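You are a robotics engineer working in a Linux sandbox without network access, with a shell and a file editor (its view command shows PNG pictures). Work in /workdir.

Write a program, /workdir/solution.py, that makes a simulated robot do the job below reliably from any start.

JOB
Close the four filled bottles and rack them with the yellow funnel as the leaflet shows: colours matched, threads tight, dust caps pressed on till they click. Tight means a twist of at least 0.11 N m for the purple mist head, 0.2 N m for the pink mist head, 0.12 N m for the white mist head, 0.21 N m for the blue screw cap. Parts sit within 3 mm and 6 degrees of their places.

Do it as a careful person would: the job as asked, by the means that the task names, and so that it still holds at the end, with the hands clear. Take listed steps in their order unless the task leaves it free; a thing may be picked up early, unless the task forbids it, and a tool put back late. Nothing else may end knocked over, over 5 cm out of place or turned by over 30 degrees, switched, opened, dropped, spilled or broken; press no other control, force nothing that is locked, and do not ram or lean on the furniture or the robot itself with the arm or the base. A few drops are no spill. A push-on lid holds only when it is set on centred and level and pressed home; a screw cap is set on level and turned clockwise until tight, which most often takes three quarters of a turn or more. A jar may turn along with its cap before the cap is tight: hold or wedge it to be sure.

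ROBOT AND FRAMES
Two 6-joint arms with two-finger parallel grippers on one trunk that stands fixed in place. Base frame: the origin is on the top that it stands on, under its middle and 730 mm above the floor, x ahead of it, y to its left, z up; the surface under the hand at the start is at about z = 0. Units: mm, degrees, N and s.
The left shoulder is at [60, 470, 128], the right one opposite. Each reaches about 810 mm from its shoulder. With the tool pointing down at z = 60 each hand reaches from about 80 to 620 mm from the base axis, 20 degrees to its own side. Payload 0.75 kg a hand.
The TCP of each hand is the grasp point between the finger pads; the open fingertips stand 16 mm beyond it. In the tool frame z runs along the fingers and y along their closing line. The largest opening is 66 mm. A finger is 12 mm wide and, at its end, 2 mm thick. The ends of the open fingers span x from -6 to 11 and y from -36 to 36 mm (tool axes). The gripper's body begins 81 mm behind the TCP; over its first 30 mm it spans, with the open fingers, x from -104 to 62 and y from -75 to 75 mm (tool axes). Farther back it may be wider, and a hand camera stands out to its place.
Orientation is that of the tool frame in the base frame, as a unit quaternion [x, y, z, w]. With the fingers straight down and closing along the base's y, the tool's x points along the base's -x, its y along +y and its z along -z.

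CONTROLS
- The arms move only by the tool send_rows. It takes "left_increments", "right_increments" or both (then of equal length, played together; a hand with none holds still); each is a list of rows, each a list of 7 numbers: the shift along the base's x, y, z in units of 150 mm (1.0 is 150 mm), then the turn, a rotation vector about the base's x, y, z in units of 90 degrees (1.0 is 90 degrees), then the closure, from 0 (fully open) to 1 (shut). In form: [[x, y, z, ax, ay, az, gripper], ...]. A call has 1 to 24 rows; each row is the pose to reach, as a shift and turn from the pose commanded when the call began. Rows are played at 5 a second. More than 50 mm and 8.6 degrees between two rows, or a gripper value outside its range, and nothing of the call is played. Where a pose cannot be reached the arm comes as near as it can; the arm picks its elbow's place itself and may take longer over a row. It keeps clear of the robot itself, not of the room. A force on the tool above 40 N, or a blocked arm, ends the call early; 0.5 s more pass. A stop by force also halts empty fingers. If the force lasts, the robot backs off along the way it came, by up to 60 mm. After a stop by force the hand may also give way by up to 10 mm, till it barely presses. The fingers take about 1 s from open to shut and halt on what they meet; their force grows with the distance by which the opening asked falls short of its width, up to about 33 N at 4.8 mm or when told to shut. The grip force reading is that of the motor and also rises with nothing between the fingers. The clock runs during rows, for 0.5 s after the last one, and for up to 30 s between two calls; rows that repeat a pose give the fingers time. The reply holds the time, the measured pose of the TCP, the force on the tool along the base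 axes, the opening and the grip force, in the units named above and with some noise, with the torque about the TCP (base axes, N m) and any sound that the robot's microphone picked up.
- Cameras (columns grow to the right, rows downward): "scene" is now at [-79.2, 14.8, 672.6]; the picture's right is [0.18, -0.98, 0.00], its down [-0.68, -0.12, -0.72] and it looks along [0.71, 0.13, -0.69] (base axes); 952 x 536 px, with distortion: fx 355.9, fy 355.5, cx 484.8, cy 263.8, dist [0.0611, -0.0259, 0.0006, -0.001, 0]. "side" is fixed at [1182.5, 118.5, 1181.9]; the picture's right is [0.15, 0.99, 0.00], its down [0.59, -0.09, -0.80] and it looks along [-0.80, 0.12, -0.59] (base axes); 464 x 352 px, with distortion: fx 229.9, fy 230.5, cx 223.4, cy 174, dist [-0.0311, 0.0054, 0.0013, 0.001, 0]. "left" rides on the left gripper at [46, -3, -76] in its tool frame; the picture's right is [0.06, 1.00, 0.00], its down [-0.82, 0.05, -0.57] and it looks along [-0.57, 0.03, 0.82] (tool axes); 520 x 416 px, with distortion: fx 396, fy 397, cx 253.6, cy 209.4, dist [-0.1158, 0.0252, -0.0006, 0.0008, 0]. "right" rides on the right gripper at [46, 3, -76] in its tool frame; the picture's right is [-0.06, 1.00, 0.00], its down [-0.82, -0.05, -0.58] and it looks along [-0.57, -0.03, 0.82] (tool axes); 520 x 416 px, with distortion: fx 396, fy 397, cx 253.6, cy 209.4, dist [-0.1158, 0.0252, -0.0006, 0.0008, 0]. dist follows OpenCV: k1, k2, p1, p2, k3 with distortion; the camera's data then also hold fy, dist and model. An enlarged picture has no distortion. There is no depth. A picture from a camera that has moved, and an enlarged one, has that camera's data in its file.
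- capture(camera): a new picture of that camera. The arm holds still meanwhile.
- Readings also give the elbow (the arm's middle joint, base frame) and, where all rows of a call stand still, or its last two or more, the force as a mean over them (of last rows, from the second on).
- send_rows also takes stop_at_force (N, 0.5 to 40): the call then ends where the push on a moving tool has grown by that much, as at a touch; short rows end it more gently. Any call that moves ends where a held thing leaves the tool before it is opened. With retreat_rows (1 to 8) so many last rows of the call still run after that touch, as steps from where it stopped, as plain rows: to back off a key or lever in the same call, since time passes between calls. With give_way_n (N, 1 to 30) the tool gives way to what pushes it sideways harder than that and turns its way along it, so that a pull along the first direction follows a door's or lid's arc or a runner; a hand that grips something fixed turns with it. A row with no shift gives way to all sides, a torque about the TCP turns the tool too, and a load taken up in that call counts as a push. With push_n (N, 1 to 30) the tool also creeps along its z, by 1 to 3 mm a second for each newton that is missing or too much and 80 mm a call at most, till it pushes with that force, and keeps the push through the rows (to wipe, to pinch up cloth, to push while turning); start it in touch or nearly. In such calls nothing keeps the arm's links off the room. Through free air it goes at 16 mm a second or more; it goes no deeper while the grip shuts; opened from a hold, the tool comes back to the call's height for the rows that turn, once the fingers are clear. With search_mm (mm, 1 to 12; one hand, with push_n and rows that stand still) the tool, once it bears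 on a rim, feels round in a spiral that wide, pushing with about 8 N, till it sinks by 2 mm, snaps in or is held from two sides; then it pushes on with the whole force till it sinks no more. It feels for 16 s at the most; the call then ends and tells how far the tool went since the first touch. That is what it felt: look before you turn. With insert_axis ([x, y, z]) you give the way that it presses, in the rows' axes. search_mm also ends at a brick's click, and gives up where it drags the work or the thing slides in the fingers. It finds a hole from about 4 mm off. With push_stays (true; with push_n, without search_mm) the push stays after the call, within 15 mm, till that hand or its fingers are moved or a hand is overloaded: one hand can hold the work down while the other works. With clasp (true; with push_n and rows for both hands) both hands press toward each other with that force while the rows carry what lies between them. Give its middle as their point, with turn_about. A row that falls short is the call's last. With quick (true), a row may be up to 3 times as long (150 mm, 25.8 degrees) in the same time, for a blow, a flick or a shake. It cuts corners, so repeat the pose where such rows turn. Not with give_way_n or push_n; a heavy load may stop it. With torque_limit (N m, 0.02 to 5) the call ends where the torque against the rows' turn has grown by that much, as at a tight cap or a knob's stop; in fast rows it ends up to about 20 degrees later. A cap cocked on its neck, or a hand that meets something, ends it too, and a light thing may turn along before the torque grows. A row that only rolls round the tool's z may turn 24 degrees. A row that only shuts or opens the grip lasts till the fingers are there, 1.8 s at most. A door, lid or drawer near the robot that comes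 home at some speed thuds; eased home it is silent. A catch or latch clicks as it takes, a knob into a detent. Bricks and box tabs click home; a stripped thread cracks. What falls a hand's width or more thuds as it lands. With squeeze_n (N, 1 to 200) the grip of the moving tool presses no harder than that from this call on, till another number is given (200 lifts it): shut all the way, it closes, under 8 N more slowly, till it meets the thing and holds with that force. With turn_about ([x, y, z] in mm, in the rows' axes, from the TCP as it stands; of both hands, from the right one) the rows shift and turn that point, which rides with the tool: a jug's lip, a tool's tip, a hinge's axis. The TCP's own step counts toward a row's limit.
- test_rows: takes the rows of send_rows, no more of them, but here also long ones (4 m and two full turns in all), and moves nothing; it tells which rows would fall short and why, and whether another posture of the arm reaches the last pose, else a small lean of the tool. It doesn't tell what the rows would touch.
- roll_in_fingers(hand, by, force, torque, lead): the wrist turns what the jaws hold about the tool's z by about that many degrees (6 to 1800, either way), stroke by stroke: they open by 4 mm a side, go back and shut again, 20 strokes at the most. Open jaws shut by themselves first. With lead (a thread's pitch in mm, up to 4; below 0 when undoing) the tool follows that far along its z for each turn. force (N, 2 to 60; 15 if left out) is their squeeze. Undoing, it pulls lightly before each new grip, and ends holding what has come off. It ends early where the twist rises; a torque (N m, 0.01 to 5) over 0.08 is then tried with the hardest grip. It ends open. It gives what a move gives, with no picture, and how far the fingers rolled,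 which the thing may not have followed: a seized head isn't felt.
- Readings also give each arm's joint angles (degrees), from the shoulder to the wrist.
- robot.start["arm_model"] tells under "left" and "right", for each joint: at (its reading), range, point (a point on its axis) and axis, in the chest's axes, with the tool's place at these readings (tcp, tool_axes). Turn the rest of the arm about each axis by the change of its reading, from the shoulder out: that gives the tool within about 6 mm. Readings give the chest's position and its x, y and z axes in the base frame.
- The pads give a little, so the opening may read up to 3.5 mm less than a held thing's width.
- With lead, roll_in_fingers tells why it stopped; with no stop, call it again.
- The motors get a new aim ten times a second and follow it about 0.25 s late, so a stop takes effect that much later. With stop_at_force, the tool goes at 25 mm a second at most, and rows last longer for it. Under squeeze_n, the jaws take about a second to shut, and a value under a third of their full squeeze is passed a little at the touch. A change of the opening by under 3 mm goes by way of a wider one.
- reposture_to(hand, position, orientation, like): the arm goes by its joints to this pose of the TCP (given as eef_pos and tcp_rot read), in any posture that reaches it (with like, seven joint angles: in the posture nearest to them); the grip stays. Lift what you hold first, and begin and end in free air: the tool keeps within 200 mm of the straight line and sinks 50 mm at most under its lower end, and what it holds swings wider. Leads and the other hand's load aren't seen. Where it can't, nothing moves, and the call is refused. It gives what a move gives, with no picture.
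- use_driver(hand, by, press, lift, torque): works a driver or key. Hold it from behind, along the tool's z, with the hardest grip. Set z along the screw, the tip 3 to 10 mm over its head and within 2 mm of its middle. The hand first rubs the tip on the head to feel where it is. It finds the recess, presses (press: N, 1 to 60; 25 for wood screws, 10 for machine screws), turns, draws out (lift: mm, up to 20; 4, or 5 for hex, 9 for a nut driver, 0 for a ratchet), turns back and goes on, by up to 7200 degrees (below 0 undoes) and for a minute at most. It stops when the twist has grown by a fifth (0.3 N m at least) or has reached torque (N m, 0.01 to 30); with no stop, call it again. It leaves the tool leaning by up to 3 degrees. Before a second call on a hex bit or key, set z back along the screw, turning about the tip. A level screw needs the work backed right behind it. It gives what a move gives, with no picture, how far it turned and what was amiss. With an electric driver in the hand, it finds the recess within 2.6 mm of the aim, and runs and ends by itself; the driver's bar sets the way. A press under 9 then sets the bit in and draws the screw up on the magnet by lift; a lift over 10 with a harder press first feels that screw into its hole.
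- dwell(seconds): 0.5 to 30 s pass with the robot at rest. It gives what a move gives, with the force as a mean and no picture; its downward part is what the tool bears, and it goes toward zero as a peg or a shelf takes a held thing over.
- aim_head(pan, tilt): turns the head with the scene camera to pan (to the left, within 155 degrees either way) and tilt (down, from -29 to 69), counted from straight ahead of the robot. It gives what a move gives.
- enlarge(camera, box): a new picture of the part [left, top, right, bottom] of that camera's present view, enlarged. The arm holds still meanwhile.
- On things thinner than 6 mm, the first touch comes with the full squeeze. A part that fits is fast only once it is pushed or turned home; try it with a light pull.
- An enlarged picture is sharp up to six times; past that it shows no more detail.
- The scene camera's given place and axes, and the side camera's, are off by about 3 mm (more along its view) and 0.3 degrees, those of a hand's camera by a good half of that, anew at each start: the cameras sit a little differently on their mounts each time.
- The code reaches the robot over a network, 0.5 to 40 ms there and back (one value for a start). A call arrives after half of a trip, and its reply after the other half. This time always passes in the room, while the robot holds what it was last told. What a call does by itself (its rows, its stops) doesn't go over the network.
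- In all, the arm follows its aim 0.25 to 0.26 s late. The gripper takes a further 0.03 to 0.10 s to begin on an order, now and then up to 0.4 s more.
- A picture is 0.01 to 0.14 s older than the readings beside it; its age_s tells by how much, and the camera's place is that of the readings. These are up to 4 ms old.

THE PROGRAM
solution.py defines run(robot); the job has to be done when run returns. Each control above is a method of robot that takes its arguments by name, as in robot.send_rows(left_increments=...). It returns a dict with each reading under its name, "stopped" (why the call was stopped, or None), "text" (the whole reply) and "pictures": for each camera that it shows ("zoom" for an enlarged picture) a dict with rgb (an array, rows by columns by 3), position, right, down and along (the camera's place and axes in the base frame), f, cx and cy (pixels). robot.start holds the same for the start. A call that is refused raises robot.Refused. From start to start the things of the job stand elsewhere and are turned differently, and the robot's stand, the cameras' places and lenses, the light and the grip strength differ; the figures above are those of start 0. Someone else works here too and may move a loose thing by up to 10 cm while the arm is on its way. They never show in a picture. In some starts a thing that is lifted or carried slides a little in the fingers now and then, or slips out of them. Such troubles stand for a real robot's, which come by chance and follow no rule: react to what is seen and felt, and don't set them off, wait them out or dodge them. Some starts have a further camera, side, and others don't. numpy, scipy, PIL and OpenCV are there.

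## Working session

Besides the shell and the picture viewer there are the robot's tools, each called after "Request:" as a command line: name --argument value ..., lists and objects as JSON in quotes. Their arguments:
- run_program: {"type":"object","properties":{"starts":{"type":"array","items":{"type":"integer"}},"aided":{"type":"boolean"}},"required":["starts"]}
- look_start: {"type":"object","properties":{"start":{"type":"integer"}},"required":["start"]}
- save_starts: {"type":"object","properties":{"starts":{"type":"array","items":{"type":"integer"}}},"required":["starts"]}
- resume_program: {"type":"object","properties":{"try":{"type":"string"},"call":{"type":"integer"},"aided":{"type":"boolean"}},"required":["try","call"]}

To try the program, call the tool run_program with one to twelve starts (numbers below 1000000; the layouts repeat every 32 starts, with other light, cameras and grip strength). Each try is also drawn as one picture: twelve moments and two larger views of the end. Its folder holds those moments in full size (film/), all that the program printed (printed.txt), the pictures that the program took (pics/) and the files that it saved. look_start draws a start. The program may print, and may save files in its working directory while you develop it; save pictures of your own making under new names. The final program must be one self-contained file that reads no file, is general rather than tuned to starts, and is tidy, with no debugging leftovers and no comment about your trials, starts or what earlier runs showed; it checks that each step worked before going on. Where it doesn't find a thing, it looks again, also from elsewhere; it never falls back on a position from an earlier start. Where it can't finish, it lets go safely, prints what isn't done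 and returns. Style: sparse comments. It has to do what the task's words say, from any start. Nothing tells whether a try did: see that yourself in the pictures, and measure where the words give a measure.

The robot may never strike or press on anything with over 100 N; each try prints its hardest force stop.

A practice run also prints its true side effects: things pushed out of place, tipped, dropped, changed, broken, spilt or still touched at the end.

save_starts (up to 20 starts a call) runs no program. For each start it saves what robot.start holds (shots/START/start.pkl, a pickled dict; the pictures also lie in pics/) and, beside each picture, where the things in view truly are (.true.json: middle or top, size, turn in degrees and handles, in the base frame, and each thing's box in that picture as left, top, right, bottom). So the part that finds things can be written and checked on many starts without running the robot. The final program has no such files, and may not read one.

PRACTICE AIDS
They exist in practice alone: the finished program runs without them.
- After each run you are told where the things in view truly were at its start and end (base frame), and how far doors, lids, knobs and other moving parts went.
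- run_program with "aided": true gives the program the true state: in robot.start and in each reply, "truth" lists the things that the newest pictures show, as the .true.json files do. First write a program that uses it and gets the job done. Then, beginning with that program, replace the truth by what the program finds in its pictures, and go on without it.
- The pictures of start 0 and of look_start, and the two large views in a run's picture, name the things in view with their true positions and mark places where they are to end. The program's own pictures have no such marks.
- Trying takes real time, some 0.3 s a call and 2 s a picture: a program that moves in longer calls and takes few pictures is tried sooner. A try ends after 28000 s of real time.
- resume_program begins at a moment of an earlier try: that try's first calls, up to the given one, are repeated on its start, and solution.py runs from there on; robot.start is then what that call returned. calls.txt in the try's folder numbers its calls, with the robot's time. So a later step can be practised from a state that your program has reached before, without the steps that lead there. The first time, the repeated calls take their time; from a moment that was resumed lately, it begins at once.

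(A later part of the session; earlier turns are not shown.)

```bash
cd /workdir; cat src/60_job.py src/99_run.py; cat dev/xf.py; ls runs/034_start294 | head -20; ls runs/033_start297; du -sh runs
```

```text
# ---------------------------------------------------------------- the job

STEPS = [[colour + "-banded bottle" for colour in COLOURS] + ["refill bottle"],
         ["yellow funnel"],
         [colour + " mist head" for colour in COLOURS],
         ["blue screw cap"],
         [colour + " dust cap" for colour in COLOURS]]
CAPS = DUST_CAP, SCREW_CAP
# Degrees that the wrist rolls to either side and that a thread runs freely; its lead in mm a degree.
WRIST, FREE_RUN, LEAD = 165, {HEAD: 480, SCREW_CAP: 390}, 3 / 360


class Job(Handler):
    def free_places(self, part, count):
        """Free places on the mat, the roomiest first."""
        places = vec(*[self.board.point(x, y, 8) for x in (-45, -20, 10, 40) for y in range(-180, 181, 20)
                       if x < 0 or y > 70])
        others = [thing for thing in self.neighbours(part) if thing is not self.rack]
        free = clearance(places[:, None] + UP * vec(45, 90)[:, None], 0, others, 150, False) - part.shape.radius
        worth = np.where(free > 10, free - 0.1 * norm(places - part.p), -np.inf)
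        return places[best_apart(worth, places, 60, count)]

    def standing_seats(self, part, count=6):
        if part.shape in HANGING:
            return [seat for seat in self.stand_holes(part) if part.shape.radius <
                    min(thing.distance(seat.p * (1, 1, 0) + UP * 125) for thing in self.neighbours(part))]
        return [Seat(p) for p in self.free_places(part, count)]

    def lying_seats(self, part):
        tilt = min(part.shape.tilts, key=lambda tilt: abs(tilt - 90))
        for place, heading in itertools.product(self.free_places(part, 4), rad([90, 135, 45, 180, 225, 270, 0, 315])):
            axis = about(2, heading) @ about(1, rad(tilt)) @ UP
            yield Seat(self.resting(part.shape, place, axis), axis=axis)

    def first_plan(self, part, seats, then=lambda part: True):
        """The first of the seats that a hand can take the part to, and from which the next move can be made."""
        picks = list(self.picks(part))
        for seat in seats if picks else ():
            plan = self.plan(part, seat, picks)
            if plan and then(part.moved(seat.p, seat.axis)):
                return plan, seat
        return None

    def set_aside(self, part, plan, seat):
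        self.pick(part, plan)
        self.put(plan.arm, lambda: seat)
        self.let_go(plan.arm)
        part.p, part.axis = seat.p, seat.axis
        part.ends_known = False
        self.withdraw(plan.arm, part)
        self.confirm(part, self.look(plan.arm))

    def stand_up(self, cap):
        """Stands a cap that lies or is upside down on its open end; tells whether that could be done."""
        def upright(cap):
            return self.first_plan(cap, self.standing_seats(cap, 2))

        for _ in range(6):
            if not cap.ends_known and (cap.shape is SCREW_CAP or abs(cap.axis[2]) < 0.6):
                self.tell_ends(cap)
            if angle_between(cap.axis, UP) < 50:
                return True
            way = (self.first_plan(cap, self.standing_seats(cap))
                   or self.first_plan(cap, self.lying_seats(cap), upright))
            if way is None:
                return False
            self.set_aside(cap, *way)
        return False

    def bring(self, part):
        """Takes a part to its seat, if need be by way of another place; gives the hand, which still holds it."""
        def direct(part):
            return self.plan(part, self.seat(part))

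        for _ in range(3):
            if part.shape in CAPS and not self.stand_up(part):
                break
            plan = direct(part)
            if plan:
                self.pick(part, plan)
                self.put(plan.arm, lambda: self.seat(part))
                return plan.arm
            way = self.first_plan(part, self.standing_seats(part), direct)
            if way is None and part.shape in HANGING:
                way = self.first_plan(part, self.lying_seats(part), direct)
            if way is None:
                break
            self.set_aside(part, *way)
        part.margin /= 2
        raise Trouble("no hand has room to take the %s" % part.name)

    def install(self, part):
        """Brings a part to its seat, unless it is there, makes it fast and checks it."""
        self.heard = ""
        if part.crossed or not self.seated(part):
            part.fast = part.crossed = False
            arm = self.bring(part)
            part.turned = 0.0
        elif part.shape in SINK and not part.fast:
            arm = self.come_over(self.nearer_arm(part.p), part)
        else:
            self.done.add(part)
            return
        if part.shape is DUST_CAP:
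            self.press_home(arm)
        self.let_go(arm)
        part.p, part.axis = self.home(part), UP
        if part.shape in SINK:
            self.peel(arm, part)
        if part.name in TIGHT:
            arm = self.come_over(arm, part)
            self.screw(arm, part)
        self.withdraw(arm, part)
        part.fast |= part.shape is DUST_CAP and self.clicked()
        self.glance()
        self.confirm(part, self.look(arm))
        if not self.seated(part):
            raise Lost("the %s is not on its seat" % part.name)
        if part.shape in SINK and not part.fast:
            raise Trouble("the %s is not fast" % part.name)
        self.done.add(part)
        self.align()

    def clicked(self):
        return max(self.heard.rfind("snap"), self.heard.rfind("click")) > self.heard.rfind("pop")

    def press_home(self, arm):
        if arm.held is None:
            self.fingers(arm, 0, squeeze_n=arm.hold.squeeze)
        for force in 8, 13, 18, 23, 28:
            self.bear(arm, -UP * force)
            if self.clicked():
                return

    def screwing_pose(self, arm, part, roll):
        """The tool's pose over a cap on its neck, with the last joint at this angle, and the room to its limits."""
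        foot = self.seat(part).p - UP * min(part.turned * LEAD, SINK[part.shape])
        p, R = grasp_pose(foot, UP, HOLDS[part.shape][0], 0.0, 0.0)
        q = arm.joints_for(p, R)[0]
        q, room = arm.joints_for(p, about(2, q[5] - rad(roll)) @ R)
        return arm.true(q) + (room,)

    def come_over(self, arm, part):
        """Brings an open hand, pointing down, round a cap on its neck; gives that hand."""
        hold = HOLDS[part.shape][0]
        p, R, room = self.screwing_pose(arm, part, 0)
        near = norm(arm.pose()[0] - p) < 20
        if not near or angle_between(arm.pose()[1][:, 2], -UP) > 4:
            if near:
                self.withdraw(arm, part)
            if room < rad(3):
                arm = self.other(arm)
            self.park(self.other(arm))
            arm.closure = 1 - opening(hold) / 66
            p, R, room = self.screwing_pose(arm, part, -WRIST)
            self.travel(arm, arm.joints_for(p + UP * BACK, R)[0])
            self.look(arm)
            self.glide(arm, *self.screwing_pose(arm, part, -WRIST)[:2], 60)
        arm.hold = hold
        return arm

    def stroke(self, arm, part, lean):
        """Turns a cap as far as the wrist goes or till it is tight, and tells whether it is. The bottle is
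        kept from turning along by a press and, near the thread's end, by leaning it till it jams in its hole."""
        bottle, need = self.seat(part).host, TIGHT[part.name]

        def level():
            p, R = arm.pose()
            return np.r_[centre[:2], p[2]], swing(R[:, 2], -UP) @ R

        def turn_to(angle, step):
            return self.roll(arm, angle, step, (angle - np.degrees(arm.q[5])) * LEAD, torque_limit=need + 0.04)

        self.roll(arm, -WRIST)
        centre = self.screwing_pose(arm, part, 0)[0]
        self.settle(arm, centre, level()[1], 1.2)
        if norm(arm.pose()[0] - centre) > 6:
            raise Trouble("the fingers did not get round the %s" % part.name)
        self.fingers(arm, 0, squeeze_n=200 if need > 0.15 else 24)
        if abs(arm.gap - arm.hold.width + 1) > 3:
            raise Lost("the fingers did not close on the %s" % part.name)
        self.bear(arm, -UP * 16)
        free = min(FREE_RUN[part.shape] - part.turned, 2 * WRIST)
        tight = free > 20 and turn_to(free - WRIST, 22)
        if not tight and arm.q[5] < rad(WRIST - 60):
            T = turn(self.rack.R[:, 0] * rad(lean if bottle.shape is REFILL else -lean))
            (p, R), pivot = level(), bottle.at(8)
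            self.bear(arm, -UP * 15, arm.joints_for(pivot + T @ (p - pivot), T @ R)[0])
            while not tight and arm.q[5] < rad(WRIST - 20):
                tight = turn_to(min(np.degrees(arm.q[5]) + 160, WRIST), 8)
        part.turned += np.degrees(arm.q[5]) + WRIST
        if tight and part.turned < FREE_RUN[part.shape] / 2:
            self.roll(arm, -WRIST)
            part.turned, tight = 0, False
        self.straight(arm, *level(), 60, free=False)
        self.let_go(arm)
        return tight

    def peel(self, arm, part):
        """A fingertip can cling to a cap and draw it aside; tipping the open hand about that tip frees it.
        Near the end of its range, the wrist rolls back meanwhile. Gives the last view."""
        p, R = arm.pose()
        centred = p + R[:, 1] * ((part.middle() - p) @ R[:, 1])
        rolls = turn(R[:, 2] * rad([0, 12, -12, 24, -24, 36, -36])[:, None])
        for angle in 12, 20, -15, 25:
            p, view = arm.pose()[0], self.look(arm)
            aside = (self.relocate(part, view).part.middle() - p) @ R[:, 1]
            if abs(aside) < 4:
                break
            tip = p + R @ (0, np.sign(aside) * arm.gap / 2, 14)
            T = turn(R[:, 0] * np.sign(aside) * rad(angle)) @ rolls
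            q, room = arm.joints_for(tip + T @ (p - tip), T @ R)
            usable = (room > rad(2)) & (np.abs(q - arm.q).max(1) < 1)
            if usable.any():
                self.straight(arm, *arm.true(q[usable.argmax()]), 60, free=False)
                self.straight(arm, centred, R, 60, free=False)
        return view

    def screw(self, arm, part):
        """Tightens a cap. One that the thread has not drawn down is only jammed on its neck."""
        for lean in 7, 7, 8, 8.5, 9, 9, 9:
            tight = self.stroke(arm, part, lean)
            view = self.peel(arm, part)
            if tight:
                break
        part.crossed = self.raised(part, [view]) > 2.8
        part.fast = bool(tight) and not part.crossed
        if part.crossed:
            part.p = self.seat(part).p

    def set_down(self, arm):
        """Stands what a hand holds on a safe place, or else lays it on the mat as it is held."""
        part, (p, R) = arm.held, arm.pose()
        near = [seat for seat in self.berths(part) if norm((seat.p - part.p)[:2]) < 25]
        sunk = [seat.p[2] + seat.rise + 14 - part.p[2] for seat in near]
        self.straight(arm, p + UP * max(sunk + [1]), R, 60)
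        for seat in self.standing_seats(part)[:2] + [arm.origin]:
            try:
                return self.put(arm, lambda: seat)
            except Trouble:
                if arm.held is None:
                    raise
        place = [*self.free_places(part, 1), arm.origin.p][0]
        skin = np.vstack([finger_points(arm.gap), part.shape.skin @ frame(arm.grip[1]).T + arm.grip[0]]) @ R.T
        p = place - UP * skin[:, 2].min()
        self.travel(arm, arm.joints_for(p + UP * 100, R)[0])
        self.lower(arm, p, R, [25, 12, 6, 1])

    def free_hands(self, part):
        for arm in self.arms:
            if arm.held:
                self.set_down(arm)
            if arm.held or arm.hold and arm.gap < opening(arm.hold) - 3:
                self.let_go(arm)
            if part.shape in SINK and part.p is not None and self.seated(part):
                if norm(arm.pose()[0] - part.middle()) < 15:
                    self.peel(arm, part)
            if arm.hold and arm.pose()[0][2] < 200:
                self.withdraw(arm, part)

    def recover(self, part, trouble):
        """Frees the hands after a mishap, and finds the part again if it was lost.
        A dust cap that did not fit may be upside down; taken to be so, it is laid down and looked at."""
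        lost, misfit, part.ends_known = isinstance(trouble, Lost), isinstance(trouble, Misfit), False
        for _ in range(3):
            print(trouble)
            try:
                self.free_hands(part)
                break
            except Trouble as another:
                trouble, lost = another, lost or isinstance(another, Lost)
        if any(arm.held for arm in self.arms):
            raise trouble
        if lost:
            self.find(part)
        elif misfit and part.shape is DUST_CAP:
            part.p, part.axis = part.at(part.shape.height), -part.axis

    def persist(self, action, parts):
        """Does the action to all the parts; one that fails is taken up again after the others."""
        waiting, mishaps = list(parts), 0
        while waiting:
            part = waiting.pop(0)
            try:
                action(part)
            except Trouble as trouble:
                self.recover(part, trouble)
                waiting.append(part)
                mishaps += 1
                if mishaps > 4 + len(parts):
                    raise Trouble("the %s could not be put in place" % part.name)

    def inspect(self):
        """Looks at the rack from two sides, and takes up again what does not show in its place."""
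        views = [view for y in (-70, 60)
                 for view in self.looks_at(self.rack.point(0, y, 70), 300, vec(-0.3, -0.25, 1), self.right)]
        for part in self.wanted:
            fit = self.refit(part, self.sights(part, views))
            if fit.seen > 0.5 and quality(fit) < 0.4:
                self.find(part)
                if not self.seated(part):
                    self.done.discard(part)

    def work(self):
        self.survey()
        for _ in range(2):
            for step in STEPS:
                for cap in self.wanted:
                    if cap.shape in CAPS and cap not in self.done and angle_between(cap.axis, UP) > 50:
                        self.persist(self.stand_up, [cap])
                self.persist(self.install, [self.parts[name] for name in step if self.parts[name] not in self.done])
            self.inspect()
            if len(self.done) == len(self.wanted):
                break

    def leave(self):
        """Lets go of everything and takes the hands away."""
        for arm in self.arms:
            safely(self.free_hands, arm.held or self.wanted[0])
            safely(self.park, arm)


def safely(action, *arguments):
    try:
        action(*arguments)
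    except Exception as error:
        print("Stopped: %s" % error)


def run(robot):
    job = Job(robot)
    safely(job.work)
    job.leave()
    left = [part.name for part in job.wanted if part not in job.done]
    print("Not done: " + ", ".join(left) if left else "All four bottles are closed and racked with the funnel.")
class X(Tr):
    LIMIT=3000; faked=()
    def stroke(s,arm,P,lean):
        if P.colour in('purple','blue') and P.name not in s.faked: s.say('  SKIP stroke',s.tru(s.seat(P).host,P)); return True
        return super().stroke(arm,P,lean)
    def raised(s,P,views):
        z=super().raised(P,views); s.say('  RAISED',P.name,'%.1f'%z,'v%d'%s.nv,s.tru(P))
        if P.name in TIGHT and P.name not in s.faked:
            s.faked+=(P.name,)
            if P.colour=='pink': return 5.
        return z
    def work(s):
        s.survey()
        for step in STEPS[0],STEPS[2],STEPS[3]:
            if step is STEPS[3] and angle_between(s.parts[step[0]].axis,UP)>50: s.persist(s.stand_up,[s.parts[step[0]]])
            s.persist(s.install,[s.parts[n] for n in step])
def run(robot): trace(robot,X)
calls.txt
film.png
log.pkl
out.txt
printed.txt
solution.py
v
calls.txt
film.png
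printed.txt
solution.py
4.0G	runs
```

```bash
cd /workdir; ls runs/034_start294/v | wc -l; ls runs/029_start195/v | wc -l; tail -5 solution.py; cat dev/tr.py dev/rec.py dev/vv.py dev/t3.py; nproc
```

```text
114
103
        s.survey()
        for step in STEPS[0],STEPS[2],STEPS[3]:
            if step is STEPS[3] and angle_between(s.parts[step[0]].axis,UP)>50: s.persist(s.stand_up,[s.parts[step[0]]])
            s.persist(s.install,[s.parts[n] for n in step])
def run(robot): trace(robot,X)

# ======== dev tracer
import os, traceback
class Abort(Exception): pass
def r1(v,n=1): return '['+' '.join(('%.*f'%(n,x)).replace('-0.0','0.0') for x in np.ravel(v))+']'
class Tr(Job):
    LIMIT=3600; SKIP=()
    def __init__(s,robot):
        s.f=open('out.txt','w'); s.T0=time.time(); s.nv=0; s.off=np.zeros(3); s.tag=''; s.depth=0; os.makedirs('v',exist_ok=True)
        super().__init__(robot)
    def say(s,*a): print('%d|%.0f'%(len(s.robot.log),s.reply['t']),*a,file=s.f,flush=True)
    def call(s,control,**kw):
        if time.time()-s.T0>s.LIMIT: raise Abort('wall limit')
        r=super().call(control,**kw)
        known=('t:','left','right','chest','head pan')
        extra=' / '.join(l for l in r['text'].split('\n') if l.strip() and not l.startswith(known))
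        if control=='send_rows' and (r['stopped'] or 'sound' in extra.lower() or 'hear' in extra.lower()): 'torque grew' in extra or s.say('  !!',extra[:110])
        return r
    def err(s,P):
        t=s.robot.truth.get(P.name)
        if t is None or P.p is None: return '(no truth)'
        return 'e%s t%.0f/%.0f'%(r1(P.at(P.shape.height/2)-vec(*t['centre'])-s.off,0),angle_between(P.axis,UP),t.get('tilt',0))
    def dump(s,v,cam):
        s.nv+=1; v.id=s.nv
        d=dict(png=cv2.imencode('.png',v.rgb)[1],p=v.p,R=v.R,f=v.f,c=v.c,dist=v.dist,blocked=np.packbits(v.blocked>0),camera=cam,tag=s.tag,call=len(s.robot.log),casts=dict(s.casts),
          fit=getattr(v,'fit',None),off=s.off,truth=dict(s.robot.truth),poses=[f.pose for f in (s.rack,s.board,s.leaflet)],done=[P.name for P in s.done],
          parts={n:(P.p,P.axis,P.merit) for n,P in s.parts.items()},
          arms=[dict(q=a.q,gap=a.gap,errors=a.errors,mount_p=a.mount_p,mount_R=a.mount_R,grip=a.grip,hold=a.hold and tuple(a.hold),held=a.held and a.held.name) for a in s.arms])
        pickle.dump(d,open('v/%03d.pkl'%s.nv,'wb'))
    def look(s,arm):
        v=super().look(arm); s.dump(v,arm.name)
        if not v.fit[3] and v.fit[1]>20: s.say('  v%d weak landmark fit %d/%d %.2f'%(v.id,*v.fit[:3]))
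        return v
    def zoom(s,arm,view,c,w):
        v=super().zoom(arm,view,c,w); s.dump(v,arm.name if arm else 'scene'); return v
    def find_fixtures(s):
        super().find_fixtures(); t=s.robot.truth
        yb=round((s.rack.p[1]+90)/50)*50-90; s.off=s.rack.p-(210,yb,0); s.say('fixtures',r1(s.rack.pose,2),r1(s.board.pose,2),r1(s.leaflet.pose,2))
    def survey(s):
        s.tag='survey'; super().survey()
        s.say('survey w%.0f'%(time.time()-s.T0),' | '.join('%s%s %s'%(P.name[:3],P.name.split()[-1][0].upper(),'MISSING' if P.p is None else '%.2f %s'%(P.merit,s.err(P) if P in s.wanted else '')) for P in s.parts.values()))
    def find(s,P,views=()):
        s.tag='find '+P.name; s.say(' find',P.name,'merit %.2f'%P.merit,'v%d'%s.nv); super().find(P,views); s.say(' found',P.name,'%.2f'%P.merit,s.err(P),'v%d'%s.nv)
    def glance(s):
        b={P:P.p for P in s.placed()}; r=s.rack.pose; tag=s.tag; s.tag='glance'; super().glance(); s.tag=tag
        if norm(s.rack.pose-r)>0: s.say('  glance v%d rack moved'%s.nv,r1((s.rack.pose-r)*(1,1,57.3)))
        for P,p in b.items():
            if P not in s.done and P.p is not None and not s.seated(P) and not any(P is a.held for a in s.arms) and (P.p is None or norm(P.p-p)>1): s.say('  glance v%d'%s.nv,P.name,'moved',None if P.p is None else r1(P.p-p),s.err(P))
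    def pick(s,P,pl):
        s.tag='pick '+P.name; s.say('PICK',P.name,r1(P.p,0),r1(P.axis),pl.arm.name,'tilt %.0f low %.1f skew %d cost %.0f'%(np.degrees(pl.tilt),pl.hold.low,pl.hold.skew,pl.cost),'w%.0f'%(time.time()-s.T0)); super().pick(P,pl)
    def relocate(s,P,v):
        fit=super().relocate(P,v); s.say('  fit v%d %.2f*%.2f moved %s'%(s.nv,fit.paint,fit.edges,r1(fit.part.middle()-P.middle())),s.err(fit.part)); return fit
    def fingers(s,arm,gap,**kw):
        super().fingers(arm,gap,**kw)
        if gap==0: s.say('  shut gap %.1f F%s'%(arm.gap,r1(arm.force,0)))
    def check_grip(s,arm,v):
        P=arm.held; g=arm.grip; slid=super().check_grip(arm,v); fit,fits=s.dbg
        s.say('  grip v%d %.2f*%.2f%s gap %.1f dmid %s daxis %.1f'%(v.id,fit.paint,fit.edges,'' if fit is fits[0] else ' ALT(%.2f)'%quality(fits[0]),arm.gap,r1(arm.grip[0]-g[0]+(arm.grip[1]-g[1])*P.shape.middle),angle_between(g[1],arm.grip[1])),s.err(P)); return slid
    def aim(s,arm,seat_of,R):
        s.tag='aim '+arm.held.name; h=seat_of().host; b=h and h.p; out=super().aim(arm,seat_of,R)
        if h: s.say('  host moved',r1(h.p-b),s.err(h))
        return out
    def lower(s,arm,p,R,hs):
        m=arm.pose()[0]-p; left=super().lower(arm,p,R,hs); s.say('  lower from',r1(m),'to',r1(arm.pose()[0]-p),'F',r1(arm.force,0)); return left
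    def bear(s,arm,push,q=None,rows=2):
        r=super().bear(arm,push,q,rows)
        if s.tag.startswith('press'): s.say('  bear',r1(push,0),'z %.1f F'%arm.pose()[0][2],r1(arm.force,0))
        return r
    def press_home(s,arm):
        s.tag='press'; s.say('  press z %.1f'%arm.pose()[0][2]); r=super().press_home(arm); s.tag=''; return r
    def tru(s,*parts):
        T=s.robot.truth
        return ' '.join('%s t%d y%d'%(r1(vec(*T[P.name]['centre'])+s.off-s.home(P)-UP*P.shape.height/2,0),T[P.name]['tilt'],T[P.name]['yaw']) for P in parts if P.name in T)
    def hook_on(s,arm,seat,p,R,att):
        way=(-1)**att; P=arm.held; H=seat.host; o=[]; stem=seat.rise-NECK; mouth=p+R@(arm.grip[0]+arm.grip[1]*stem)+UP*NECK; side=np.cross(UP,unit((mouth-arm.shoulder)*(1,1,0)))*way; orig=s.follow
        def st(*a,**k):
            r=orig(*a,**k); c=P.at(stem)-mouth
            o.append('(%.1f %.1f %.1f F%.0f b%d)'%(c@side,c@np.cross(UP,side),c[2],arm.force[2],s.robot.truth.get(H.name,{}).get('tilt',-1))); return r
        s.follow=st
        try: r=super().hook_on(arm,seat,p,R,att)
        finally: del s.follow
        s.say('  HOOK',P.name[:3],att,'OK' if r else 'NO',len(o),' '.join(o[-4 if r else -3:]),s.tru(P)); return r
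    def stroke(s,arm,P,lean):
        r=super().stroke(arm,P,lean); s.say('  stroke %.0f %s'%(P.turned,'TIGHT' if r else ''),s.tru(s.seat(P).host,P)); return r
    def install(s,P):
        super().install(P); s.say('DONE',P.name,s.tru(P))
    def inspect(s):
        s.tag='inspect'; super().inspect(); s.say('INSPECTED',len(s.done))
    def roll(s,arm,to,*a,**kw):
        r=super().roll(arm,to,*a,**kw)
        if kw: p,R=arm.pose(); s.say('   roll %.0f z %.1f lean %.1f Tz %.2f F%s'%(np.degrees(arm.q[5]),p[2],angle_between(R[:,2],-UP),arm.torque[2],r1(arm.force,0)),'STOP' if r else '')
        return r
    def screw(s,arm,P):
        s.tag='screw '+P.name; s.say(' SCREW',P.name,'w%.0f'%(time.time()-s.T0))
        return super().screw(arm,P)
    def confirm(s,P,v):
        return super().confirm(P,v)
    def withdraw(s,arm,P):
        s.tag='confirm '+P.name; return super().withdraw(arm,P)
    def tell_ends(s,P):
        s.tag='ends '+P.name; a=P.axis; super().tell_ends(P); s.say(' ends',P.name,'v%d'%s.nv,'FLIP' if a@P.axis<0 else 'keep',r1(P.axis),r1(s.dbg,2),s.err(P))
    def set_aside(s,P,pl,seat):
        s.say('ASIDE',P.name,'to',r1(seat.p,0),r1(seat.axis)); return super().set_aside(P,pl,seat)
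    def recover(s,P,t):
        s.say('RECOVER',str(t)[:150]); s.tag='recover'; super().recover(P,t)
def trace(robot,cls=Tr):
    robot=Rec(robot).fill(); B=cls(robot)
    try: B.work(); B.leave(); B.say('FINISHED w%.0f'%(time.time()-B.T0))
    except BaseException as e:
        B.say('EXC',repr(e),*['%s:%d'%(f.name,f.lineno) for f in traceback.extract_tb(e.__traceback__)][-7:])
    B.f.close(); robot.save()
import pickle, time
def strip(r): return {k:(v if k!='pictures' else {c:{a:b for a,b in p.items() if a!='rgb'} for c,p in v.items()}) for k,v in r.items()}
class Rec:
    """dev only: logs every call so that a run can be replayed offline"""
    def __init__(s,robot): s.robot=robot; s.start=robot.start; s.log=[]; s.Refused=robot.Refused; s.truth={}; s.note(robot.start)
    def fill(s):
        s.start=dict(s.start); s.start['pictures']=dict(s.start.get('pictures') or {})
        if 'left_eef_pos' not in s.start or 'left' not in s.start['pictures']: s.start={**s.start,**s.dwell(seconds=0.5),'pictures':s.start['pictures']}
        for c in 'left','right':
            if c not in s.start['pictures']: s.start['pictures'][c]=s.capture(camera=c)['pictures'][c]
        return s
    def note(s,r):
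        for t in r.get('truth',[]): s.truth[t['name']]=t
    def __getattr__(s,name):
        def f(**kw):
            r=getattr(s.robot,name)(**kw); s.log.append((name,kw,strip(r))); s.note(r); return r
        return f
    def save(s,extra=None): pickle.dump((strip(s.start),s.log,extra),open('log.pkl','wb'))
np.set_printoptions(suppress=True,linewidth=200,precision=2)
from ld import *
import glob,time,os
from sv import tile,bgr
def rd(run): return run if '/' in run else sorted(glob.glob('runs/%s_start%s'%tuple(run.split(':'))))[-1]
_st={}
def load(run,i,cls=Job,B=None):
    run=rd(run); d=pickle.load(open(run+'/v/%03d.pkl'%i,'rb'))
    if run not in _st: _st[run]=pickle.load(open(run+'/log.pkl','rb'))[0]
    class Fake: start=_st[run]
    B=B or cls(Fake())
    for f,p in zip((B.rack,B.board,B.leaflet),d['poses']): f.place(p)
    for n,(p,a,m) in d['parts'].items(): P=B.parts[n]; P.p,P.axis,P.merit=p,a,m
    B.done={B.parts[n] for n in d['done']}
    for a,x in zip(B.arms,d['arms']):
        a.q,a.gap,a.errors,a.mount_p,a.mount_R,a.grip=(x[k] for k in('q','gap','errors','mount_p','mount_R','grip')); a.hold=x['hold'] and Hold(*x['hold'][:len(Hold._fields)]); a.held=x['held'] and B.parts[x['held']]
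    d['rgb']=cv2.imdecode(d['png'],1); v=ldv(d); v.blocked=np.unpackbits(d['blocked'])[:v.blocked.size].reshape(v.blocked.shape).astype('f4')
    B.casts=dict(d['casts']); B.balance(v,d['camera']); v.d=d; v.tag=d['tag']; v.arm=[a for a in B.arms if a.name==d['camera']][0] if d['camera']!='scene' else None
    return B,v
def truth(v,n):
    t=v.d['truth'].get(n); return t and (vec(*t['centre'])+v.d['off'],t['tilt'])
def draw(im,v,part,u0=0,s=1,r=10):
    X,m,wt,pa=part.shape.contour(part.p,part.axis,v.p)
    for x,k,q in zip((v.pixel(X)-u0)*s,wt,pa):
        if k>.1 and np.abs(x).max()<5000: cv2.circle(im,(int(x[0]*16),int(x[1]*16)),r,[(255,255,0),(0,0,255),(0,255,0)][q],-1,16,4)
def show(B,v,names=(),label='',gain=1):
    im=np.clip(bgr(v)*float(gain),0,255).astype('u1')
    for P in B.placed():
        if P.name in names or names=='all': draw(im,v,P)
    cv2.putText(im,label,(3,14),0,.5,(0,255,255),1); return im
def crop(v,part,w=240,on=True,half=None,label=''):
    c=part.at(part.shape.height/2 if part.shape is not HEAD else 88); u=v.pixel(c); h=(half or max(part.shape.radius*1.7,part.shape.height*.6*(part.shape is not HEAD),24))*v.scale(c); s=w/2/h
    im=cv2.warpAffine(bgr(v),np.array([[s,0,w/2-u[0]*s],[0,s,w/2-u[1]*s]]),(w,w),flags=cv2.INTER_CUBIC)
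    if on: draw(im,v,part,u-h,s,12)
    cv2.putText(im,label,(3,12),0,.42,(0,255,255),1); return im
if __name__=='__main__':
    ims=[]
    for a in sys.argv[2:]:
        r,s,ids=a.split(':')
        for i in ids.split(','):
            B,v=load(r+':'+s,int(i)); n=v.tag.split(' ',1)[-1]; ims.append(show(B,v,[n],'%s:%s %s'%(s,i,v.tag)))
    c=int(sys.argv[1]); tile(ims,c,min(520,1500//c))
import sys; sys.path.insert(0,'/workdir/dev')
from vv import *
from multiprocessing import Pool
def tags(run):
    out=[]
    for f in sorted(glob.glob(run+'/v/*.pkl')):
        d=pickle.load(open(f,'rb')); out.append((int(f[-7:-4]),d['tag'],d['camera'],d['call']))
    return out
def sunk(B,P,views,home):
    P.p,P.axis=home,UP
    sights=B.sights(P,views,10)
    sights=[(v,[t for t in th if t is not B.seat(P).host]) for v,th in sights]
    fits=[B.refine(P.moved(home+s,UP),sights,looseness((4,4,4),(1,1,1)),P.shape.middle,(2.5,1.5,1,.7)) for s in vec(*itertools.product((-2,2),(-2,2),(0,4.5)))]
    f=max(fits,key=quality); return f.part.middle()-P.middle(),quality(f)
def one(run):
    T=tags(run); o=[]
    for n in TIGHT:
        s=[t for t in T if t[1]=='screw '+n]; c=[t for t in T if t[1]=='confirm '+n and s and t[0]>s[-1][0]]
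        if not s or not c: continue
        B,v1=load(run,s[-1][0]); B,vs=load(run,c[0][0]-1); B,v2=load(run,c[0][0]); P=B.parts[n]
        if B.seat(P) is None: continue
        home=B.home(P); t=truth(v2,n); e=t[0]-home-UP*P.shape.height/2
        r=[sunk(B,P,vv,home) for vv in ([v1],[v2],[v1,v2],[v2,vs],[v1,v2,vs])]
        o.append((run[5:],n[:3],e,r))
        print(run[5:],n[:3],np.round(e),'|',' | '.join('%s %.2f'%(np.round(d,1),q) for d,q in r),file=open('/tmp/t3.log','a'))
    return o
if __name__=='__main__':
    open('/tmp/t3.log','w')
    R=sum(Pool(2).map(one,sorted(glob.glob('runs/02[789]_*')+glob.glob('runs/030_*')),1),[])
    pickle.dump(R,open('/tmp/t3.pkl','wb'))
    for k,nm in enumerate(['close','far','both','far+scene','all']):
        for c in 'pur','pin','whi','blu':
            D=np.array([np.r_[r[3][k][0],r[3][k][1]] for r in R if r[1]==c])
            print(nm,c,len(D),'z mean %.2f sd %.2f max %.2f min %.2f'%(D[:,2].mean(),D[:,2].std(),D[:,2].max(),D[:,2].min()),'lat max %.1f'%norm(D[:,:2]).max(),'q min %.2f'%D[:,3].min())
2
```

Request:
run_program --starts '[288,290,291,297]' --aided true

```text
start 288: the program ran to its end; ended at 695 s after 513 calls; force stops 0; side effects: none; picture: runs/035_start288/film.png
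truly, at the start (base frame, mm): yellow funnel middle [339.0, -322.0, 30.0], turned -82.0 degrees; purple-banded bottle middle [496.0, 78.0, 46.0], turned -45.0 degrees; pink-banded bottle middle [502.0, -121.0, 46.0], turned -4.0 degrees; white-banded bottle middle [331.0, 82.0, 55.0], turned -112.0 degrees; refill bottle middle [242.0, 213.0, 70.0], turned -116.0 degrees; purple mist head middle [405.0, -145.0, 74.0], turned -90.0 degrees; purple dust cap middle [475.0, 10.0, 11.0], turned -102.0 degrees; pink mist head middle [405.0, -200.0, 74.0], turned -90.0 degrees; pink dust cap middle [478.0, -177.0, 11.0], turned 31.0 degrees; white mist head middle [405.0, -90.0, 74.0], turned -90.0 degrees; white dust cap middle [359.0, -77.0, 19.0], turned 100.0 degrees; blue screw cap middle [388.0, 14.0, 16.0], turned -16.0 degrees; purple spray button middle [339.0, -423.0, 107.0], slid to -0.0 (shut 0.0, open 5.0); flip lid of the solution bottle middle [444.0, -439.0, 163.0], turned to -0.0 degrees (shut 0.0, open 150.0); pink spray button middle [282.0, -432.0, 107.0], slid to -0.0 (shut 0.0, open 5.0); teal cap middle [444.0, -439.0, 153.0], turned 160.0 degrees
truly, at the end (base frame, mm): yellow funnel middle [339.0, -322.0, 30.0], turned -82.0 degrees; purple-banded bottle middle [211.0, -40.0, 54.0], turned -91.0 degrees; pink-banded bottle middle [212.0, -102.0, 54.0], turned 24.0 degrees; white-banded bottle middle [213.0, -168.0, 55.0], turned -47.0 degrees; refill bottle middle [209.0, 35.0, 78.0], turned -133.0 degrees; purple mist head middle [211.0, -40.0, 69.0], turned 111.0 degrees; purple dust cap middle [475.0, 10.0, 11.0], turned -102.0 degrees; pink mist head middle [212.0, -102.0, 69.0], turned 104.0 degrees; white mist head middle [213.0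, -168.0, 71.0], turned 112.0 degrees; white dust cap middle [358.0, -78.0, 19.0], turned 100.0 degrees; blue screw cap middle [209.0, 35.0, 143.0], turned -75.0 degrees; pink spray button middle [282.0, -432.0, 107.0], slid to -0.0 (shut 0.0, open 5.0); green spray button middle [330.0, 420.0, 109.0], slid to -0.0 (shut 0.0, open 5.0); purple spray button middle [339.0, -423.0, 107.0], slid to -0.0 (shut 0.0, open 5.0); flip lid of the solution bottle middle [444.0, -439.0, 163.0], turned to -0.0 degrees (shut 0.0, open 150.0); white spray button middle [212.0, -405.0, 109.0], slid to -0.0 (shut 0.0, open 5.0)
truly, parts that move: purple spray button slides from 0 (shut) to 5 (open) mm: -0 at the start, -0 to -0 on the way, -0 at the end; flip lid of the solution bottle turns from 0 (shut) to 150 (open) degrees: -0 at the start, -0 to -0 on the way, -0 at the end; pink spray button slides from 0 (shut) to 5 (open) mm: -0 at the start, -0 to -0 on the way, -0 at the end; blue spray button slides from 0 (shut) to 5 (open) mm: -0 at the start, -0 to -0 on the way, -0 at the end; green spray button slides from 0 (shut) to 5 (open) mm: -0 at the start, -0 to -0 on the way, -0 at the end; white spray button slides from 0 (shut) to 5 (open) mm: -0 at the start, -0 to -0 on the way, -0 at the end; dip tube of the white head turns from -32 (shut) to 32 (open) degrees: -0.1 at the start, -0.1 to -0.1 on the way, -0.1 at the end
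the purple mist head is not fast
the pink mist head is not fast
the purple mist head sticks on its neck
the pink mist head sticks on its neck
the blue screw cap is not fast
the blue screw cap sticks on its neck

start 290: the program ran to its end; ended at 725 s after 555 calls; force stops 0; side effects: none; picture: runs/035_start290/film.png
truly, at the start (base frame, mm): yellow funnel middle [283.0, -353.0, 38.0], turned -178.0 degrees; purple-banded bottle middle [488.0, -19.0, 46.0], turned -117.0 degrees; pink-banded bottle middle [369.0, -93.0, 54.0], turned 172.0 degrees; white-banded bottle middle [229.0, 190.0, 47.0], turned 5.0 degrees; refill bottle middle [409.0, -16.0, 78.0], turned 176.0 degrees; purple mist head middle [392.0, -204.0, 74.0], turned -89.0 degrees; purple dust cap middle [285.0, -118.0, 19.0], turned 140.0 degrees; pink mist head middle [393.0, -259.0, 74.0], turned -89.0 degrees; pink dust cap middle [501.0, -164.0, 11.0], turned -37.0 degrees; white mist head middle [391.0, -149.0, 74.0], turned -89.0 degrees; white dust cap middle [463.0, -225.0, 11.0], turned 8.0 degrees; blue screw cap middle [351.0, 23.0, 16.0], turned -111.0 degrees; green spray button middle [330.0, 370.0, 109.0], slid to -0.0 (shut 0.0, open 5.0); green spray head middle [330.0, 370.0, 77.0], turned -120.0 degrees; lab beaker middle [480.0, 520.0, 48.0], turned -160.0 degrees; green-topped spray bottle middle [330.0, 370.0, 47.0], turned -120.0 degrees
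truly, at the end (base frame, mm): yellow funnel middle [283.0, -353.0, 38.0], turned -178.0 degrees; purple-banded bottle middle [216.0, -90.0, 54.0], turned -111.0 degrees; pink-banded bottle middle [215.0, -152.0, 54.0], turned 151.0 degrees; white-banded bottle middle [215.0, -218.0, 55.0], turned 11.0 degrees; refill bottle middle [216.0, -15.0, 78.0], turned -169.0 degrees; purple mist head middle [216.0, -90.0, 69.0], turned 106.0 degrees; purple dust cap middle [285.0, -118.0, 19.0], turned 140.0 degrees; pink mist head middle [215.0, -152.0, 69.0], turned 100.0 degrees; white mist head middle [215.0, -218.0, 71.0], turned 65.0 degrees; blue screw cap middle [216.0, -15.0, 143.0], turned 146.0 degrees; pink spray button middle [282.0, -482.0, 107.0], slid to -0.0 (shut 0.0, open 5.0); purple spray button middle [339.0, -473.0, 107.0], slid to -0.0 (shut 0.0, open 5.0); flip lid of the solution bottle middle [444.0, -489.0, 163.0], turned to -0.0 degrees (shut 0.0, open 150.0); white spray button middle [212.0, -455.0, 109.0], slid to -0.0 (shut 0.0, open 5.0); pink spray head middle [282.0, -482.0, 75.0], turned -140.0 degrees; teal cap middle [444.0, -489.0, 153.0], turned 160.0 degrees
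truly, parts that move: green spray button slides from 0 (shut) to 5 (open) mm: -0 at the start, -0 to -0 on the way, -0 at the end; blue spray button slides from 0 (shut) to 5 (open) mm: -0 at the start, -0 to -0 on the way, -0 at the end; pink spray button slides from 0 (shut) to 5 (open) mm: -0 at the start, -0 to -0 on the way, -0 at the end; purple spray button slides from 0 (shut) to 5 (open) mm: -0 at the start, -0 to -0 on the way, -0 at the end; flip lid of the solution bottle turns from 0 (shut) to 150 (open) degrees: -0 at the start, -0 to -0 on the way, -0 at the end; white spray button slides from 0 (shut) to 5 (open) mm: -0 at the start, -0 to -0 on the way, -0 at the end; dip tube of the green head turns from -32 (shut) to 32 (open) degrees: -0.1 at the start, -0.1 to -0.1 on the way, -0.1 at the end; dip tube of the white head turns from -32 (shut) to 32 (open) degrees: -0.1 at the start, -0.1 to -0.1 on the way, -0.1 at the end
the purple mist head is not fast
the pink mist head is not fast
the purple mist head sticks on its neck
the pink mist head sticks on its neck
the blue screw cap is not fast
the blue screw cap sticks on its neck

start 291: the program ran to its end; ended at 750 s after 562 calls; force stops 0; side effects: none; picture: runs/035_start291/film.png
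truly, at the start (base frame, mm): yellow funnel middle [486.0, -174.0, 30.0], turned 18.0 degrees; purple-banded bottle middle [475.0, -317.0, 46.0], turned -161.0 degrees; pink-banded bottle middle [498.0, 18.0, 46.0], turned -100.0 degrees; white-banded bottle middle [309.0, -183.0, 55.0], turned 165.0 degrees; refill bottle middle [391.0, 60.0, 78.0], turned 103.0 degrees; purple mist head middle [405.0, -145.0, 74.0], turned -90.0 degrees; purple dust cap middle [393.0, -26.0, 19.0], turned 51.0 degrees; pink mist head middle [405.0, -200.0, 74.0], turned -90.0 degrees; pink dust cap middle [495.0, -109.0, 11.0], turned -85.0 degrees; white mist head middle [405.0, -90.0, 74.0], turned -90.0 degrees; white dust cap middle [278.0, -66.0, 11.0], turned 95.0 degrees; blue screw cap middle [239.0, 184.0, 8.0], turned -62.0 degrees; flip lid of the solution bottle middle [444.0, -439.0, 163.0], turned to -0.0 degrees (shut 0.0, open 150.0); teal cap middle [444.0, -439.0, 153.0], turned 160.0 degrees; purple spray button middle [339.0, -423.0, 107.0], slid to -0.0 (shut 0.0, open 5.0); purple spray head middle [339.0, -423.0, 75.0], turned -30.0 degrees
truly, at the end (base frame, mm): yellow funnel middle [486.0, -174.0, 30.0], turned 18.0 degrees; purple-banded bottle middle [214.0, -39.0, 54.0], turned -110.0 degrees; pink-banded bottle middle [213.0, -101.0, 54.0], turned -41.0 degrees; white-banded bottle middle [213.0, -167.0, 55.0], turned 153.0 degrees; refill bottle middle [214.0, 36.0, 78.0], turned 56.0 degrees; purple mist head middle [214.0, -39.0, 69.0], turned 163.0 degrees; purple dust cap middle [393.0, -26.0, 19.0], turned 51.0 degrees; pink mist head middle [213.0, -101.0, 69.0], turned 108.0 degrees; pink dust cap middle [495.0, -109.0, 11.0], turned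 -85.0 degrees; white mist head middle [213.0, -167.0, 71.0], turned 113.0 degrees; white dust cap middle [278.0, -66.0, 11.0], turned 95.0 degrees; blue screw cap middle [214.0, 36.0, 143.0], turned -175.0 degrees; pink spray button middle [282.0, -432.0, 107.0], slid to -0.0 (shut 0.0, open 5.0); flip lid of the solution bottle middle [444.0, -439.0, 163.0], turned to -0.0 degrees (shut 0.0, open 150.0); green spray button middle [330.0, 420.0, 109.0], slid to -0.0 (shut 0.0, open 5.0); purple spray button middle [339.0, -423.0, 107.0], slid to -0.0 (shut 0.0, open 5.0)
truly, parts that move: flip lid of the solution bottle turns from 0 (shut) to 150 (open) degrees: -0 at the start, -0 to -0 on the way, -0 at the end; purple spray button slides from 0 (shut) to 5 (open) mm: -0 at the start, -0 to -0 on the way, -0 at the end; pink spray button slides from 0 (shut) to 5 (open) mm: -0 at the start, -0 to -0 on the way, -0 at the end; green spray button slides from 0 (shut) to 5 (open) mm: -0 at the start, -0 to -0 on the way, -0 at the end; blue spray button slides from 0 (shut) to 5 (open) mm: -0 at the start, -0 to -0 on the way, -0 at the end; white spray button slides from 0 (shut) to 5 (open) mm: -0 at the start, -0 to -0 on the way, -0 at the end; dip tube of the white head turns from -32 (shut) to 32 (open) degrees: -0.1 at the start, -0.1 to -0.1 on the way, -0.1 at the end
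the purple mist head is not fast
the pink mist head is not fast
the purple mist head sticks on its neck
the pink mist head sticks on its neck
the blue screw cap is not fast
the blue screw cap sticks on its neck

start 297: the program ran to its end; ended at 680 s after 510 calls; force stops 0; side effects: none; picture: runs/035_start297/film.png
truly, at the start (base frame, mm): yellow funnel middle [430.0, -402.0, 30.0], turned 9.0 degrees; purple-banded bottle middle [337.0, 2.0, 54.0], turned -13.0 degrees; pink-banded bottle middle [260.0, -1.0, 46.0], turned -91.0 degrees; white-banded bottle middle [252.0, 169.0, 47.0], turned -166.0 degrees; refill bottle middle [401.0, 32.0, 78.0], turned -90.0 degrees; purple mist head middle [405.0, -195.0, 74.0], turned -90.0 degrees; pink mist head middle [405.0, -250.0, 74.0], turned -90.0 degrees; white mist head middle [405.0, -140.0, 74.0], turned -90.0 degrees; white dust cap middle [360.0, -91.0, 19.0], turned 80.0 degrees; blue screw cap middle [487.0, 31.0, 8.0], turned 106.0 degrees; flip lid of the solution bottle middle [444.0, -489.0, 163.0], turned to -0.0 degrees (shut 0.0, open 150.0); teal cap middle [444.0, -489.0, 153.0], turned 160.0 degrees; purple spray button middle [339.0, -473.0, 107.0], slid to -0.0 (shut 0.0, open 5.0); purple spray head middle [339.0, -473.0, 75.0], turned -30.0 degrees; pink spray button middle [282.0, -482.0, 107.0], slid to -0.0 (shut 0.0, open 5.0); sprayer board middle [365.0, -140.0, 47.0], turned -90.0 degrees
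truly, at the end (base frame, mm): yellow funnel middle [430.0, -402.0, 30.0], turned 9.0 degrees; purple-banded bottle middle [211.0, -95.0, 54.0], turned -31.0 degrees; pink-banded bottle middle [212.0, -157.0, 54.0], turned -70.0 degrees; white-banded bottle middle [214.0, -222.0, 55.0], turned 81.0 degrees; refill bottle middle [210.0, -19.0, 78.0], turned -123.0 degrees; purple mist head middle [211.0, -95.0, 69.0], turned 118.0 degrees; purple dust cap middle [493.0, -91.0, 11.0], turned 143.0 degrees; pink mist head middle [212.0, -157.0, 69.0], turned 59.0 degrees; pink dust cap middle [239.0, -392.0, 11.0], turned 103.0 degrees; white mist head middle [214.0, -222.0, 71.0], turned 95.0 degrees; white dust cap middle [360.0, -91.0, 19.0], turned 80.0 degrees; blue screw cap middle [210.0, -19.0, 143.0], turned -9.0 degrees; pink spray button middle [282.0, -482.0, 107.0], slid to -0.0 (shut 0.0, open 5.0); purple spray button middle [339.0, -473.0, 107.0], slid to -0.0 (shut 0.0, open 5.0); flip lid of the solution bottle middle [444.0, -489.0, 163.0], turned to -0.0 degrees (shut 0.0, open 150.0); white spray button middle [212.0, -455.0, 109.0], slid to -0.0 (shut 0.0, open 5.0)
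truly, parts that move: flip lid of the solution bottle turns from 0 (shut) to 150 (open) degrees: -0 at the start, -0 to -0 on the way, -0 at the end; purple spray button slides from 0 (shut) to 5 (open) mm: -0 at the start, -0 to -0 on the way, -0 at the end; pink spray button slides from 0 (shut) to 5 (open) mm: -0 at the start, -0 to -0 on the way, -0 at the end; white spray button slides from 0 (shut) to 5 (open) mm: -0 at the start, -0 to -0 on the way, -0 at the end; green spray button slides from 0 (shut) to 5 (open) mm: -0 at the start, -0 to -0 on the way, -0 at the end; blue spray button slides from 0 (shut) to 5 (open) mm: -0 at the start, -0 to -0 on the way, -0 at the end
the purple mist head is not fast
the pink mist head is not fast
the purple mist head sticks on its neck
the pink mist head sticks on its neck
the blue screw cap is not fast
the blue screw cap sticks on its neck
```

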